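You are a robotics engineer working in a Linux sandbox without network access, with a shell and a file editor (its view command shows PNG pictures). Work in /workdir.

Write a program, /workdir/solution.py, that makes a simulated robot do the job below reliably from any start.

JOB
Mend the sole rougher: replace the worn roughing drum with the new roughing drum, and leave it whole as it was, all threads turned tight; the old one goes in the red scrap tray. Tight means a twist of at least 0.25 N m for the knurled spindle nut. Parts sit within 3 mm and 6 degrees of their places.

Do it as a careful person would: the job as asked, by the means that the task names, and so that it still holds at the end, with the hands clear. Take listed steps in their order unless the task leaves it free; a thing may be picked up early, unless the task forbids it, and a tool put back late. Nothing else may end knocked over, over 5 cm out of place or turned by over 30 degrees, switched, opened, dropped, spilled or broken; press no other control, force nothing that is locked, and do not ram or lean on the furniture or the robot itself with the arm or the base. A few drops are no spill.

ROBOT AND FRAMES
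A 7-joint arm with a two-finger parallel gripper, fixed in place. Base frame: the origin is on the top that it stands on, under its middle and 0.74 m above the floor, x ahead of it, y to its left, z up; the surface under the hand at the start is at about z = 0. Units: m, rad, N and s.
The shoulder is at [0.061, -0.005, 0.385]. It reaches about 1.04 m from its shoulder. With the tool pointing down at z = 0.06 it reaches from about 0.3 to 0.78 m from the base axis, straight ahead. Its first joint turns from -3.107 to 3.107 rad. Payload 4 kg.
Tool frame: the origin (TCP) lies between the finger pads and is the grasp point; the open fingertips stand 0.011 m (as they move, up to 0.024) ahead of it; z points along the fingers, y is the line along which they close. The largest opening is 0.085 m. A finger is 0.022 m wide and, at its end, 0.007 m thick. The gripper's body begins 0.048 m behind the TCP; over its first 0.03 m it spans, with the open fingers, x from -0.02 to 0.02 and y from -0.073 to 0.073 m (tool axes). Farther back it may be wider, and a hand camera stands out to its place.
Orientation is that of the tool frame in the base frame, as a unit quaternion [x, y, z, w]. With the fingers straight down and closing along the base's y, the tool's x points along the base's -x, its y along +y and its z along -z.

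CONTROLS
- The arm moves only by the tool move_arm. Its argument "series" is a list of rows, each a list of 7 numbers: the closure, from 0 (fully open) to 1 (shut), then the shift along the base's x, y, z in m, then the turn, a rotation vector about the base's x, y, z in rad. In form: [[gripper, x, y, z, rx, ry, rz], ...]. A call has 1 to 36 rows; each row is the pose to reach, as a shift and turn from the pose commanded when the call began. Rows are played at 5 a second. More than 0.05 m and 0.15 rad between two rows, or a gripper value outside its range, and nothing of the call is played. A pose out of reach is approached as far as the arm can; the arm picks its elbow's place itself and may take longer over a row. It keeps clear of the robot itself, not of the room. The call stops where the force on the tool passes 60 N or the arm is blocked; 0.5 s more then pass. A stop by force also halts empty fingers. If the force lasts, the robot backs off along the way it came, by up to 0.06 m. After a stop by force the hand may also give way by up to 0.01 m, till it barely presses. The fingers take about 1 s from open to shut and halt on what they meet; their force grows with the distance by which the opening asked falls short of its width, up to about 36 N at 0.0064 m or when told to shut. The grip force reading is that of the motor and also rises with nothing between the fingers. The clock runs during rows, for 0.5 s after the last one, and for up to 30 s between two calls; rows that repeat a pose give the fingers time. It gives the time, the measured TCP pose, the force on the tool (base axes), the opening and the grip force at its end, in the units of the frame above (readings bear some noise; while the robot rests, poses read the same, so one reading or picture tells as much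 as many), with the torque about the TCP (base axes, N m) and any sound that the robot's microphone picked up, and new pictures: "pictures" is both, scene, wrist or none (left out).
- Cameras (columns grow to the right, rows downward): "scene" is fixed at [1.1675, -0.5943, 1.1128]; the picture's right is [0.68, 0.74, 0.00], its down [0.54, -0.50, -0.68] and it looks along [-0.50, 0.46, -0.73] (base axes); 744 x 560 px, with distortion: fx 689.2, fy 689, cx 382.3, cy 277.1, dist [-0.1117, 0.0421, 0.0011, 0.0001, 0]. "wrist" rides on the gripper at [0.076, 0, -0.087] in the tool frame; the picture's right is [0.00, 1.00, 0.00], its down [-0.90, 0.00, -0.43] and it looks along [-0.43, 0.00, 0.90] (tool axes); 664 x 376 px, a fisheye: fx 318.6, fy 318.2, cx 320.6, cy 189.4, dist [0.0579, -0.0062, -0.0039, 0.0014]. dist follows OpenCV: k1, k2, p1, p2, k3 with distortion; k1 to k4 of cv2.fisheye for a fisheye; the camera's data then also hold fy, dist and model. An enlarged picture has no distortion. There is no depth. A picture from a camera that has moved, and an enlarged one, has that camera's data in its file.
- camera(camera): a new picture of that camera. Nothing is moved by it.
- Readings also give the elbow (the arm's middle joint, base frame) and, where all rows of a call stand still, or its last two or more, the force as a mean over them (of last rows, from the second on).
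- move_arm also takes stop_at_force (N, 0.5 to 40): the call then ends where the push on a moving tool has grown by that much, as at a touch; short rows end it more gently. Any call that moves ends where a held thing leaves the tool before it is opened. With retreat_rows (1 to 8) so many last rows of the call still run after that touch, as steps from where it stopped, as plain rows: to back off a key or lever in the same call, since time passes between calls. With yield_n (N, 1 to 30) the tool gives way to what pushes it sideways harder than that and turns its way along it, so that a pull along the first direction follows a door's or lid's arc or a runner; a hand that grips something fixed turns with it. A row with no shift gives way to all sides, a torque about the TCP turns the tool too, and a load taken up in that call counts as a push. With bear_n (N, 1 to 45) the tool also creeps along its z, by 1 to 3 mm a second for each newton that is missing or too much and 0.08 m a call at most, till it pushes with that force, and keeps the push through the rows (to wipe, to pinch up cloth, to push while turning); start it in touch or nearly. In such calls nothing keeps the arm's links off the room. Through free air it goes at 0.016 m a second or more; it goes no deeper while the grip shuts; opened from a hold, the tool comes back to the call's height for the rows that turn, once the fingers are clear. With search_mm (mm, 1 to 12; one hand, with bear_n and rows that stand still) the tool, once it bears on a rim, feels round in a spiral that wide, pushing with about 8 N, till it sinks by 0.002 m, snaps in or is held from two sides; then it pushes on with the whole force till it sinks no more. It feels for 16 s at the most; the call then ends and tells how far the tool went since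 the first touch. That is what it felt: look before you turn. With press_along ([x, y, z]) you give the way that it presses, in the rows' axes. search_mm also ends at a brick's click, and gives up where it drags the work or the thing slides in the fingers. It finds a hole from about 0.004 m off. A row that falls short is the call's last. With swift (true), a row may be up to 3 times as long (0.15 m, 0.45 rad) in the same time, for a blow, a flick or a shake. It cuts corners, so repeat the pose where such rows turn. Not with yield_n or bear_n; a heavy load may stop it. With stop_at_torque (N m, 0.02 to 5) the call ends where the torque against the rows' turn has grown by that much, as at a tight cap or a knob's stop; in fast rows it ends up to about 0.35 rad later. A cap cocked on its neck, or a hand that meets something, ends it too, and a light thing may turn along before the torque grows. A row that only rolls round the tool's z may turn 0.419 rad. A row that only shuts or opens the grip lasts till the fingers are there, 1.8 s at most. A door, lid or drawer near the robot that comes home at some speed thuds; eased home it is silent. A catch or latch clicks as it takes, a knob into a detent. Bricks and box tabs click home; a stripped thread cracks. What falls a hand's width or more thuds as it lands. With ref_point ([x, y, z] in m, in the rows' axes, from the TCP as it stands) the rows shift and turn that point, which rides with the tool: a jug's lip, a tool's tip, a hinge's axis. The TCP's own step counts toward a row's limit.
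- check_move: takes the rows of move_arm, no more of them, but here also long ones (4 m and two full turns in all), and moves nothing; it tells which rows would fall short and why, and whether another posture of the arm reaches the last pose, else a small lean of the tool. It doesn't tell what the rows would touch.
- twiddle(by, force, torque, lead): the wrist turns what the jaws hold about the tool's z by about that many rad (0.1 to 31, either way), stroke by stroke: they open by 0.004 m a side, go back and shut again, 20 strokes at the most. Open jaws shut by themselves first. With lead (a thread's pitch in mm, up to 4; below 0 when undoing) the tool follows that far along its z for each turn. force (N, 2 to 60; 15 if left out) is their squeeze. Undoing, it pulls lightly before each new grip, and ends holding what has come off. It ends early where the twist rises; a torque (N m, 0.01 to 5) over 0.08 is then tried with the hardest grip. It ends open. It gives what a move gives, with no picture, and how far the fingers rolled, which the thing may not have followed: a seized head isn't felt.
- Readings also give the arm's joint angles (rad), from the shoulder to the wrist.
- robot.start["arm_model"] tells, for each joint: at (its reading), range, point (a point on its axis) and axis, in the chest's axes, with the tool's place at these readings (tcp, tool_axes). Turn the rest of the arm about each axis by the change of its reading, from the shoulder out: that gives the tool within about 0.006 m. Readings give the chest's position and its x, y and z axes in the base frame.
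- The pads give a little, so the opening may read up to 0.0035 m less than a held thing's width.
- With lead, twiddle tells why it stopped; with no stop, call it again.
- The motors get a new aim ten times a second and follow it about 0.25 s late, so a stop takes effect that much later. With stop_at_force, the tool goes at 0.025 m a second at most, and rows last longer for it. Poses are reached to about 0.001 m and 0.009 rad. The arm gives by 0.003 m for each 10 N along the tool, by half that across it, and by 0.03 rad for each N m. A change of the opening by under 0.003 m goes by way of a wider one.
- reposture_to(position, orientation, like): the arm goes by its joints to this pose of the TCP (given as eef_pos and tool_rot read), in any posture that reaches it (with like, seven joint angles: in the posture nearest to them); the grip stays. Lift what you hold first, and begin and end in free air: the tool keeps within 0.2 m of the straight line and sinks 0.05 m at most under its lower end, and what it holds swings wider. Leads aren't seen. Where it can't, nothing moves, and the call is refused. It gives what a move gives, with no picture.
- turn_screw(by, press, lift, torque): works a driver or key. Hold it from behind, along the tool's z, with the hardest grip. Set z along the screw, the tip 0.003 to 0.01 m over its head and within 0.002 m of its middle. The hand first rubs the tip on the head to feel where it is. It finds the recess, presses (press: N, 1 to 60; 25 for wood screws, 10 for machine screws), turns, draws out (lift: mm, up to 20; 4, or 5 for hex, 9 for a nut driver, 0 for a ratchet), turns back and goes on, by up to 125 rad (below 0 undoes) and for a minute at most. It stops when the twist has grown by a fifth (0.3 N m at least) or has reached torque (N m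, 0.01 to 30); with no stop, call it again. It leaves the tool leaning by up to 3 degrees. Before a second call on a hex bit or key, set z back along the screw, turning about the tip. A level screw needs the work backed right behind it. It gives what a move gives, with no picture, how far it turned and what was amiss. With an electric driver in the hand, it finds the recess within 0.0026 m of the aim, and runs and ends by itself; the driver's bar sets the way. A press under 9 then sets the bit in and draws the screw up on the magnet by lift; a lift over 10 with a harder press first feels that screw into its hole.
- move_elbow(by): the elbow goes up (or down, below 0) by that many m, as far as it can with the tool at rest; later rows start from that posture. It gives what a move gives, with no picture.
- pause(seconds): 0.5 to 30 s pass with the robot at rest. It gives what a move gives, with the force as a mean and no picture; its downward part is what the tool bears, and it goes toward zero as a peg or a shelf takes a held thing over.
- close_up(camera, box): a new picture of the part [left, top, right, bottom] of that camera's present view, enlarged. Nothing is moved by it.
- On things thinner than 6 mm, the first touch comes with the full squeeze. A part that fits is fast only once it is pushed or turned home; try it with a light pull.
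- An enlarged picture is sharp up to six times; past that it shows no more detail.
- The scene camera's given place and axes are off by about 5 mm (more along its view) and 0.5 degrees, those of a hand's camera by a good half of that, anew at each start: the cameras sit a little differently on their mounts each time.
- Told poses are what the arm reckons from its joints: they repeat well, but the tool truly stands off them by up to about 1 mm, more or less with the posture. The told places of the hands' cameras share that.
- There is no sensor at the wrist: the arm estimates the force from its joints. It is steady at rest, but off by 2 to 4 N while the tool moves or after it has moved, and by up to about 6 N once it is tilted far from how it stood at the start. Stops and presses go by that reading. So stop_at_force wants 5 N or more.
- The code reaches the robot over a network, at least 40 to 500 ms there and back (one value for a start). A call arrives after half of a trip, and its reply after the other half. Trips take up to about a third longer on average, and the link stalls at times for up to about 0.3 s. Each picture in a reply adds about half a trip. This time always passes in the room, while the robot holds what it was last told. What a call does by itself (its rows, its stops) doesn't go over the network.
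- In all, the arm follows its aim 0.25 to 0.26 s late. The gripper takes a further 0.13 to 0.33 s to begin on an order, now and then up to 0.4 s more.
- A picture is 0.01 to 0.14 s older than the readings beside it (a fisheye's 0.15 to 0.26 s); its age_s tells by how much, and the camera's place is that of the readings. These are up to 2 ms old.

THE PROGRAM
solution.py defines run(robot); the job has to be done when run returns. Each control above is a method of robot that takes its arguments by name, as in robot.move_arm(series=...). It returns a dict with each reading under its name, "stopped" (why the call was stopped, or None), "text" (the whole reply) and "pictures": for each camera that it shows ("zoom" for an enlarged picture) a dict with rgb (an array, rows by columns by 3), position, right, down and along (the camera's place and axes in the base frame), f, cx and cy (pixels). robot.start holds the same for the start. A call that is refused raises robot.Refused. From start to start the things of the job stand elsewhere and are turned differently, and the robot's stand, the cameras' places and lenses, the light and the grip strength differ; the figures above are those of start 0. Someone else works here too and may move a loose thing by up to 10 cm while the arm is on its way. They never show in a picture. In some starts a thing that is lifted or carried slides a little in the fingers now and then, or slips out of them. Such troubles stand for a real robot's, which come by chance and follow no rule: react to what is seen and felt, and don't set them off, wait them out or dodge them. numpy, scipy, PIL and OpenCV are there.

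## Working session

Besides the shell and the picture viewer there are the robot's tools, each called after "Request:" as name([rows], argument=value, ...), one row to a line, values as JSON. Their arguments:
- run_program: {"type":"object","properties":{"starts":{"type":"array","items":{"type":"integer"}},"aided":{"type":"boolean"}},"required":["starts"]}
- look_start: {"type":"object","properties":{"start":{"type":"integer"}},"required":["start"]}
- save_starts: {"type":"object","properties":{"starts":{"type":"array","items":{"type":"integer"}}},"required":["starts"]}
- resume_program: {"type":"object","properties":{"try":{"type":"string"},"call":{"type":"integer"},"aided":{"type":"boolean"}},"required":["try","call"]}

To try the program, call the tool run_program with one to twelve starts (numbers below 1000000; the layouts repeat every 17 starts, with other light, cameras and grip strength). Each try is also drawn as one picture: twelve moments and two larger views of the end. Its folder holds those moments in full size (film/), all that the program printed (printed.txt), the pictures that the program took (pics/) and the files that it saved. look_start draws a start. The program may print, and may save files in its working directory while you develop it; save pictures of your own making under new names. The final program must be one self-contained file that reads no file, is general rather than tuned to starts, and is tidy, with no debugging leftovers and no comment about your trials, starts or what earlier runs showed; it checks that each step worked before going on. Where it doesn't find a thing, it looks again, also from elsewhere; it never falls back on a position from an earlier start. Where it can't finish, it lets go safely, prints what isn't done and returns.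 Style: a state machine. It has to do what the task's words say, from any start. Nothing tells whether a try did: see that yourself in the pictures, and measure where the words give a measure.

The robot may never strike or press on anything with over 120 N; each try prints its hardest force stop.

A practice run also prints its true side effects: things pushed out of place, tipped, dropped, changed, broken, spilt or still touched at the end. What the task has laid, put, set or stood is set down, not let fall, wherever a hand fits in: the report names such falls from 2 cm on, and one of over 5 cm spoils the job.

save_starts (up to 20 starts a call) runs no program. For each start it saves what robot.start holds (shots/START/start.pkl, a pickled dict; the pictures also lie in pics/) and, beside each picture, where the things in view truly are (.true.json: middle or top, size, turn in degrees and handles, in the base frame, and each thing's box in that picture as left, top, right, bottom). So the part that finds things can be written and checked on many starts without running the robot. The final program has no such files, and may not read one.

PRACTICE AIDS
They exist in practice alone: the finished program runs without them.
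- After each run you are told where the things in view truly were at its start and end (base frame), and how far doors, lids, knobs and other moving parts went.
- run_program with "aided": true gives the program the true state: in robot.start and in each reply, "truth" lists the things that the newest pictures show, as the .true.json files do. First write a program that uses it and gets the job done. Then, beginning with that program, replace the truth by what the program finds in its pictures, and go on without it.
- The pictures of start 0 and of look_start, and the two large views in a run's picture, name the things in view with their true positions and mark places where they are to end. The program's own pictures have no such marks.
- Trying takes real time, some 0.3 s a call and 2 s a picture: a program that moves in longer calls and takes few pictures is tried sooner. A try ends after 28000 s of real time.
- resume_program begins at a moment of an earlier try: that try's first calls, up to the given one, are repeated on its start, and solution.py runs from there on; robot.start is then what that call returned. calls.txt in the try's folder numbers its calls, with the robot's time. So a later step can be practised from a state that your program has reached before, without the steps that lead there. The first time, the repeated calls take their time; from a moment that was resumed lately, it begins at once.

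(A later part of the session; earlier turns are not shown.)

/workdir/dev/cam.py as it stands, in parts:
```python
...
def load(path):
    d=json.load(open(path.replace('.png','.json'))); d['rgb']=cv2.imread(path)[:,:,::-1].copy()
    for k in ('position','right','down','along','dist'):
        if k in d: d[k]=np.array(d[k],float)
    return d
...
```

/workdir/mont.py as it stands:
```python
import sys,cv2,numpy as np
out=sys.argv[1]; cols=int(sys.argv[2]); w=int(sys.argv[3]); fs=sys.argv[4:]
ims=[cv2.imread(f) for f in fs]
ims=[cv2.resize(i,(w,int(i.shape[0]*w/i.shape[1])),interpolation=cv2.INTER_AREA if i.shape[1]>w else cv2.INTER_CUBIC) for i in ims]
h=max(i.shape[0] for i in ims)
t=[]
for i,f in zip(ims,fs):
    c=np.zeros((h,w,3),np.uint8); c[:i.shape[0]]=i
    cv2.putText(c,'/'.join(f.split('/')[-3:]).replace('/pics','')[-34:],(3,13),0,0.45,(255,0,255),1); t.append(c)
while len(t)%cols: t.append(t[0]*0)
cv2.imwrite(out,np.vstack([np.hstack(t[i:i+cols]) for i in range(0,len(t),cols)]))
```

View /tmp/m2.png

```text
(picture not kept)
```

```bash
cd /workdir; tail -12 runs/010_start4/calls.txt | cut -c1-220; grep -v '^\.\.\.' runs/010_start4/printed.txt | tail -28 | cut -c1-260; echo; tail -8 runs/010_start9/calls.txt | cut -c1-220;  grep -v '^\.\.\.' runs/010_start9/printed.txt | tail -18 | cut -c1-260
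```

```text
137 472.8 s move_arm
138 475.4 s move_arm
139 477.4 s move_arm
140 478.6 s move_arm
141 480.9 s move_arm
142 482.5 s move_arm
143 483.6 s move_arm
144 485.1 s move_arm
145 487.1 s move_arm
146 488.6 s move_arm
147 491.5 s pause
148 492.5 s move_arm
         ~~~~~^^
  File "solution.py", line 270, in run
    s.pick(k,False); s.put(k,raised(s.m,PARTS[k]['seat']),True)
    ~~~~~~^^^^^^^^^
  File "solution.py", line 220, in pick
    s.line(raised(s.aim,(.16-bottom) if onm else .05),step=.015,pictures='wrist',tag='held '+k); s.held(k); del s.at[k]
                                                                                                 ~~~~~~^^^
  File "solution.py", line 222, in held
    n=s.truth(k)
  File "solution.py", line 161, in truth
    if t['tilt']>10: raise Halt(k+' tilted')
                     ^^^^^^^^^^^^^^^^^^^^^^^
<run_path>.Halt: nut tilted

During handling of the above exception, another exception occurred:

Traceback (most recent call last):
  File "solution.py", line 278, in run
    j.play([j.aim],pictures='both',tag='halt')
    ~~~~~~^^^^^^^^^^^^^^^^^^^^^^^^^^^^^^^^^^^^
  File "solution.py", line 129, in play
    if 'force' not in r['stopped']: raise Lost(r['stopped'])
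                                    ^^^^^^^^^^^^^^^^^^^^^^^^
<run_path>.Lost: stopped in row 1: the held thing left the tool; the commanded pose is now the measured one

9 28.4 s move_arm
10 29.6 s move_arm
11 31.2 s move_arm
12 33.1 s move_arm
13 36.0 s move_arm
14 38.9 s pause
15 39.9 s move_arm
16 41.0 s move_arm
go: t=29.6 pos=[0.3692, -0.0437, 0.2088] F=[0.6, 0.5, 0.9] w=0.0323 q=[-0.047, 0.339, 0.117, 2.225, -0.065, 0.583, 0.211] 
go: t=31.2 pos=[0.37, -0.0438, 0.1886] F=[0.6, 1.1, 1.9] w=0.0323 q=[-0.058, 0.391, 0.108, 2.246, -0.077, 0.508, 0.223] 
grip: t=33.1 pos=[0.3699, -0.0437, 0.1886] F=[0.2, 2.1, 1.4] w=0.0141 q=[-0.056, 0.391, 0.108, 2.248, -0.077, 0.506, 0.222] 
held guard: t=36.0 pos=[0.3707, -0.0441, 0.3154] F=[0.5, 0.6, 0.1] w=0.0 q=[-0.026, 0.124, 0.129, 2.047, -0.016, 0.969, 0.162] ['stopped in row 9: the held thing left the tool; the commanded pose is now the measured one']
EVENT HALT Lost('stopped in row 9: the held thing left the tool; the commanded pose is now the measured one')
pause: t=38.9 pos=[0.3705, -0.0441, 0.3153] F=[1.1, 1.0, -0.4] w=0.0 q=[-0.026, 0.124, 0.129, 2.047, -0.016, 0.969, 0.162] 
halt: t=39.9 pos=[0.3705, -0.0441, 0.3153] F=[1.5, 1.6, -0.4] w=0.0 q=[-0.026, 0.124, 0.129, 2.047, -0.016, 0.969, 0.162] 
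halt: t=41.0 pos=[0.3701, -0.044, 0.3252] F=[1.5, 1.1, 0.5] w=0.0 q=[-0.024, 0.108, 0.129, 2.028, -0.012, 1.002, 0.159] 
   END new roughing drum [0.393, -0.175, 0.018] 0
   END brass brush [0.37, -0.055, 0.104] 0
   END clamp flange [0.37, -0.055, 0.122] 0
   END spindle guard [0.373, 0.043, 0.071] 94
   END knurled spindle nut [0.37, -0.055, 0.137] 0
   END worn roughing drum [0.37, -0.055, 0.06] 0
   END red scrap tray None None
   END leaflet [0.459, 0.191, 0.133] 0
   END red scrap tray [0.582, -0.179, 0.02] 0
```

```bash
cd /workdir && grep -v '^\.\.\.' runs/010_start4/printed.txt | grep -n -B14 -A3 'EVENT HALT' | cut -c1-240; cat > solution.py <<'E'
import numpy as np
def run(robot):
    def T(r,tag):
        n=[t for t in r.get('truth',[]) if 'nut' in t['name']]
        print(tag,r['time_s'],r['eef_pos'],r['opening'],r['grasp_force'],r['contact_force'],r['stopped'],[(t['centre'],t['tilt'],t['yaw']) for t in n])
    g=1-0.033/0.085
    r=robot.move_arm(series=[[g,0,0,0,0,0,0]]*3,pictures='wrist'); T(r,'grip')
    for k in range(8):
        r=robot.move_arm(series=[[g,0,0,0.007,0,0,0]],pictures='wrist'); T(r,'up')
    for k in range(4):
        r=robot.move_arm(series=[[g,0,0,0.015,0,0,0],[g,0,0,0.03,0,0,0]],pictures='wrist'); T(r,'up')
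E
```

```text
202-down: t=475.4 pos=[0.4804, -0.1448, 0.1409] F=[1.0, -0.8, 2.2] w=0.041 q=[-0.447, 0.7, -0.168, 1.847, 0.192, 0.613, -0.101] ["stopped in row 8: the force on the tool changed by as much as was asked; the commanded pose now lies on the ro
203-   short 4.792620146437665e-05
204-grip: t=477.4 pos=[0.4804, -0.1449, 0.1409] F=[1.2, -0.4, 2.1] w=0.0547 q=[-0.447, 0.7, -0.168, 1.847, 0.192, 0.613, -0.101] 
205-left flange: t=478.6 pos=[0.48, -0.1452, 0.2018] F=[-1.0, -1.8, 1.1] w=0.0547 q=[-0.468, 0.585, -0.195, 1.803, 0.157, 0.768, -0.072] 
206-   T flange [0.479, -0.145, 0.122] 171.0 0 [0.116, 0.128]
207-   best nut roll -0.04051209071688655 slack 0.509964829092417 clear 0.02408179293941677
208-look nut: t=480.9 pos=[0.4814, -0.0052, 0.147] F=[-0.6, -2.2, 1.6] w=0.0547 q=[-0.157, 0.658, -0.202, 1.925, 0.223, 0.579, -0.241] 
209-look2 nut: t=482.5 pos=[0.4822, -0.0056, 0.0669] F=[-0.5, -1.3, 2.3] w=0.0547 q=[-0.108, 0.834, -0.131, 1.946, 0.262, 0.377, -0.276] 
210-   T nut [0.482, -0.005, 0.009] 147.0 0 [0.0, 0.018]
211-go: t=483.6 pos=[0.4817, -0.0056, 0.0474] F=[0.7, -1.4, 0.7] w=0.0547 q=[-0.096, 0.88, -0.113, 1.946, 0.269, 0.328, -0.281] 
212-go: t=485.1 pos=[0.4822, -0.0054, 0.0273] F=[-0.1, 0.2, 1.6] w=0.0547 q=[-0.084, 0.927, -0.096, 1.939, 0.272, 0.284, -0.286] 
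213-grip: t=487.1 pos=[0.482, -0.0055, 0.027] F=[-0.3, 0.2, 2.1] w=0.0369 q=[-0.084, 0.927, -0.096, 1.939, 0.272, 0.284, -0.286] 
214-held nut: t=488.6 pos=[0.4815, -0.0055, 0.0782] F=[-0.5, -0.6, 0.2] w=0.0289 q=[-0.126, 0.81, -0.157, 1.95, 0.293, 0.401, -0.304] 
215-   T nut [0.508, 0.028, 0.02] 147.0 144 [0.0, 0.041]
216:EVENT HALT Halt('nut tilted')
217-pause: t=491.5 pos=[0.4814, -0.0054, 0.0771] F=[-1.1, -0.5, 0.0] w=0.0 q=[-0.126, 0.812, -0.157, 1.95, 0.293, 0.4, -0.304] 
218-halt: t=492.5 pos=[0.4814, -0.0054, 0.0771] F=[-1.2, -0.1, 0.0] w=0.0 q=[-0.126, 0.812, -0.157, 1.95, 0.293, 0.4, -0.304] ['stopped in row 1: the held thing left the tool; the commanded pose is now the measured one']
219-Traceback (most recent call last):
```

Request:
resume_program(try="010_start4", call=144, aided=true)

```text
start 4: the program ran to its end; ended at 501 s after 13 calls; force stops 0; side effects: none; picture: runs/011_start4/film.png
truly, at the start (base frame, m): new roughing drum middle [0.329, 0.013, 0.018], turned -68.0 degrees; brass brush middle [0.48, -0.145, 0.104], turned -180.0 degrees; clamp flange middle [0.48, -0.145, 0.122], turned -180.0 degrees; spindle guard middle [0.48, -0.158, 0.107], turned 180.0 degrees; knurled spindle nut middle [0.48, -0.145, 0.137], turned -180.0 degrees; worn roughing drum middle [0.48, -0.145, 0.06], turned -180.0 degrees; red scrap tray top [0.238, -0.232, 0.004], turned 165.0 degrees
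truly, at the end (base frame, m): new roughing drum middle [0.479, -0.145, 0.06], turned -133.0 degrees; brass brush middle [0.48, -0.145, 0.104], turned 180.0 degrees; clamp flange middle [0.479, -0.145, 0.122], turned 171.0 degrees; spindle guard middle [0.691, 0.011, 0.073], turned 180.0 degrees; knurled spindle nut middle [0.492, 0.006, 0.009], turned -139.0 degrees; worn roughing drum middle [0.237, -0.233, 0.022], turned -165.0 degrees; red scrap tray top [0.238, -0.232, 0.004], turned 165.0 degrees; red scrap tray middle [0.238, -0.232, 0.02], turned 165.0 degrees; leaflet middle [0.611, -0.367, 0.133], turned 171.0 degrees
grip 486.9 [0.4818, -0.0056, 0.0271] 0.0369 15.2 [-0.2, 0.2, 2.3] None [([0.481, -0.006, 0.009], 1, 146.0)]
up 488.0 [0.4814, -0.0055, 0.034] 0.0369 14.5 [0.2, 0.0, 2.1] None [([0.481, -0.006, 0.016], 1, 146.0)]
up 489.1 [0.4817, -0.0056, 0.0418] 0.0369 15.0 [-0.5, -0.7, 0.2] None [([0.481, -0.006, 0.024], 1, 146.0)]
up 490.2 [0.4815, -0.0053, 0.0481] 0.0369 14.8 [-0.8, -0.7, -0.9] None [([0.481, -0.006, 0.03], 1, 146.0)]
up 491.3 [0.4816, -0.0054, 0.0557] 0.0369 15.0 [0.3, -1.8, 1.9] None [([0.481, -0.006, 0.038], 1, 146.0)]
up 492.4 [0.482, -0.0055, 0.0626] 0.0369 0.0 [0.1, -2.1, 1.9] None [([0.482, -0.006, 0.043], 0, 145.0)]
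up 493.6 [0.4817, -0.0054, 0.0631] 0.0327 0.0 [0.8, -2.3, 1.4] stopped in row 1: the held thing left the tool; the commanded pose is now the measured one [([0.492, 0.006, 0.009], 0, -139.0)]
up 494.7 [0.4814, -0.0054, 0.0699] 0.0327 0.1 [0.2, -0.7, 0.0] None [([0.492, 0.006, 0.009], 0, -139.0)]
up 495.7 [0.4817, -0.0048, 0.0772] 0.0327 0.2 [-1.2, -0.7, -0.3] None [([0.492, 0.006, 0.009], 0, -139.0)]
up 497.0 [0.4817, -0.0058, 0.1072] 0.0327 0.1 [0.5, -3.1, 1.7] None [([0.492, 0.006, 0.009], 0, -139.0)]
up 498.3 [0.4812, -0.0053, 0.1373] 0.0327 0.1 [-2.1, -1.8, 2.3] None [([0.492, 0.006, 0.009], 0, -139.0)]
up 499.6 [0.4819, -0.0052, 0.1667] 0.0327 0.1 [0.2, -1.9, 0.5] None [([0.492, 0.006, 0.009], 0, -139.0)]
up 500.9 [0.4819, -0.0056, 0.1969] 0.0327 0.1 [0.7, -0.7, 1.6] None [([0.492, 0.006, 0.009], 0, -139.0)]
```

```bash
cd /workdir && cat > solution.py <<'E'
import numpy as np
def run(robot):
    def T(r,tag):
        n=[t for t in r.get('truth',[]) if 'guard' in t['name']]
        print(tag,r['time_s'],r['eef_pos'],r['opening'],r['grasp_force'],r['contact_force'],(r['stopped'] or '')[:40],[(t['centre'],t['tilt'],t['yaw']) for t in n])
    g=1-0.0095/0.085
    r=robot.move_arm(series=[[g,0,0,0,0,0,0]]*3,pictures='wrist'); T(r,'grip')
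    r=robot.move_arm(series=[[g,0,0,0.015*k,0,0,0] for k in range(1,6)],pictures='wrist'); T(r,'up')
    for k in range(8):
        r=robot.move_arm(series=[[g,0,0,0.008,0,0,0]],pictures='wrist'); T(r,'up')
    r=robot.move_arm(series=[[g,0,0,0.0,0,0,0]]*5,pictures='both'); T(r,'still')
E
```

```text
(no output)
```

Request:
resume_program(try="010_start9", call=11, aided=true)

```text
start 9: the program ran to its end; ended at 47 s after 11 calls; force stops 0; side effects: none; picture: runs/012_start9/film.png
truly, at the start (base frame, m): new roughing drum middle [0.393, -0.175, 0.018], turned -88.0 degrees; brass brush middle [0.37, -0.055, 0.104], turned 0.0 degrees; clamp flange middle [0.37, -0.055, 0.122], turned 0.0 degrees; spindle guard middle [0.37, -0.042, 0.107], turned 0.0 degrees; knurled spindle nut middle [0.37, -0.055, 0.137], turned 0.0 degrees; worn roughing drum middle [0.37, -0.055, 0.06], turned 0.0 degrees; red scrap tray top [0.582, -0.179, 0.004], turned 176.0 degrees; leaflet middle [0.461, 0.164, 0.133], turned 6.0 degrees
truly, at the end (base frame, m): new roughing drum middle [0.393, -0.175, 0.018], turned -88.0 degrees; brass brush middle [0.37, -0.055, 0.104], turned 0.0 degrees; clamp flange middle [0.37, -0.055, 0.122], turned 0.0 degrees; spindle guard middle [0.371, -0.054, 0.109], turned 0.0 degrees; worn roughing drum middle [0.37, -0.055, 0.06], turned 0.0 degrees; red scrap tray top [0.582, -0.179, 0.004], turned 176.0 degrees; leaflet middle [0.461, 0.164, 0.133], turned 6.0 degrees; red scrap tray middle [0.582, -0.179, 0.02], turned 176.0 degrees
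grip 33.6 [0.3698, -0.0435, 0.1889] 0.0141 23.5 [0.2, 2.4, 1.6]  [([0.37, -0.042, 0.107], 0, 0.0)]
up 36.5 [0.3701, -0.0439, 0.2641] 0.0083 0.1 [0.0, 0.3, 0.2] stopped in row 5: the held thing left th [([0.371, -0.054, 0.109], 4, 0.0)]
up 37.6 [0.3695, -0.0439, 0.2721] 0.0083 0.0 [1.2, 0.7, 0.6]  [([0.371, -0.054, 0.109], 4, 0.0)]
up 38.6 [0.3698, -0.0444, 0.2803] 0.0083 0.0 [0.2, 0.3, 0.7]  [([0.371, -0.054, 0.109], 4, 0.0)]
up 39.7 [0.3691, -0.0441, 0.2882] 0.0083 0.1 [0.5, 0.9, 1.5]  [([0.371, -0.054, 0.109], 4, 0.0)]
up 40.7 [0.3706, -0.0442, 0.2959] 0.0083 0.0 [-0.2, -1.3, 1.0]  [([0.371, -0.054, 0.109], 4, 0.0)]
up 41.8 [0.37, -0.0441, 0.3046] 0.0083 0.0 [1.9, 0.8, 0.2]  [([0.371, -0.054, 0.109], 4, 0.0)]
up 42.8 [0.3696, -0.0441, 0.312] 0.0083 0.0 [0.2, -0.8, 0.3]  [([0.371, -0.054, 0.109], 4, 0.0)]
up 43.9 [0.3696, -0.044, 0.3201] 0.0083 0.1 [0.0, 0.5, 2.0]  [([0.371, -0.054, 0.109], 4, 0.0)]
up 44.9 [0.3695, -0.0441, 0.3283] 0.0083 0.0 [0.5, 1.0, 0.3]  [([0.371, -0.054, 0.109], 4, 0.0)]
still 46.7 [0.3695, -0.0441, 0.3282] 0.0083 0.0 [0.7, -0.6, -0.2]  [([0.371, -0.054, 0.109], 4, 0.0)]
```

```bash
cd /workdir && cat dev/a_base.py dev/aided1.py > solution.py && python3 - <<'E'
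import json,glob
from collections import defaultdict
S=defaultdict(set)
for k in range(17):
    for f in glob.glob(f'shots/{k}/pics/*.true.json'):
        d=json.load(open(f))
        d=d if isinstance(d,list) else d.get('things',d)
        for t in d:
            S[t['name']].add((tuple(t.get('size',())),tuple(t.get('foot_top_z',()))))
for k,v in S.items(): print(k,v)
E
python3 mont.py /tmp/m.png 4 500 runs/010_start1/pics/*zoom.png runs/010_start5/pics/*zoom.png | head; ls runs/010_start1/pics/*zoom.png | wc -l
```

```text
new roughing drum {((0.053, 0.05, 0.036), (0.0, 0.036))}
brass brush {((0.072, 0.068, 0.024), (0.092, 0.116))}
clamp flange {((0.042, 0.04, 0.012), (0.116, 0.128))}
spindle guard {((0.153, 0.079, 0.146), (0.034, 0.18))}
knurled spindle nut {((0.038, 0.036, 0.018), (0.128, 0.146))}
worn roughing drum {((0.053, 0.05, 0.036), (0.042, 0.078))}
red scrap tray {((0.118, 0.118), ()), ((0.13, 0.13, 0.04), (0.0, 0.04))}
leaflet {((0.42, 0.193, 0.265), (0.0, 0.265))}
9
```

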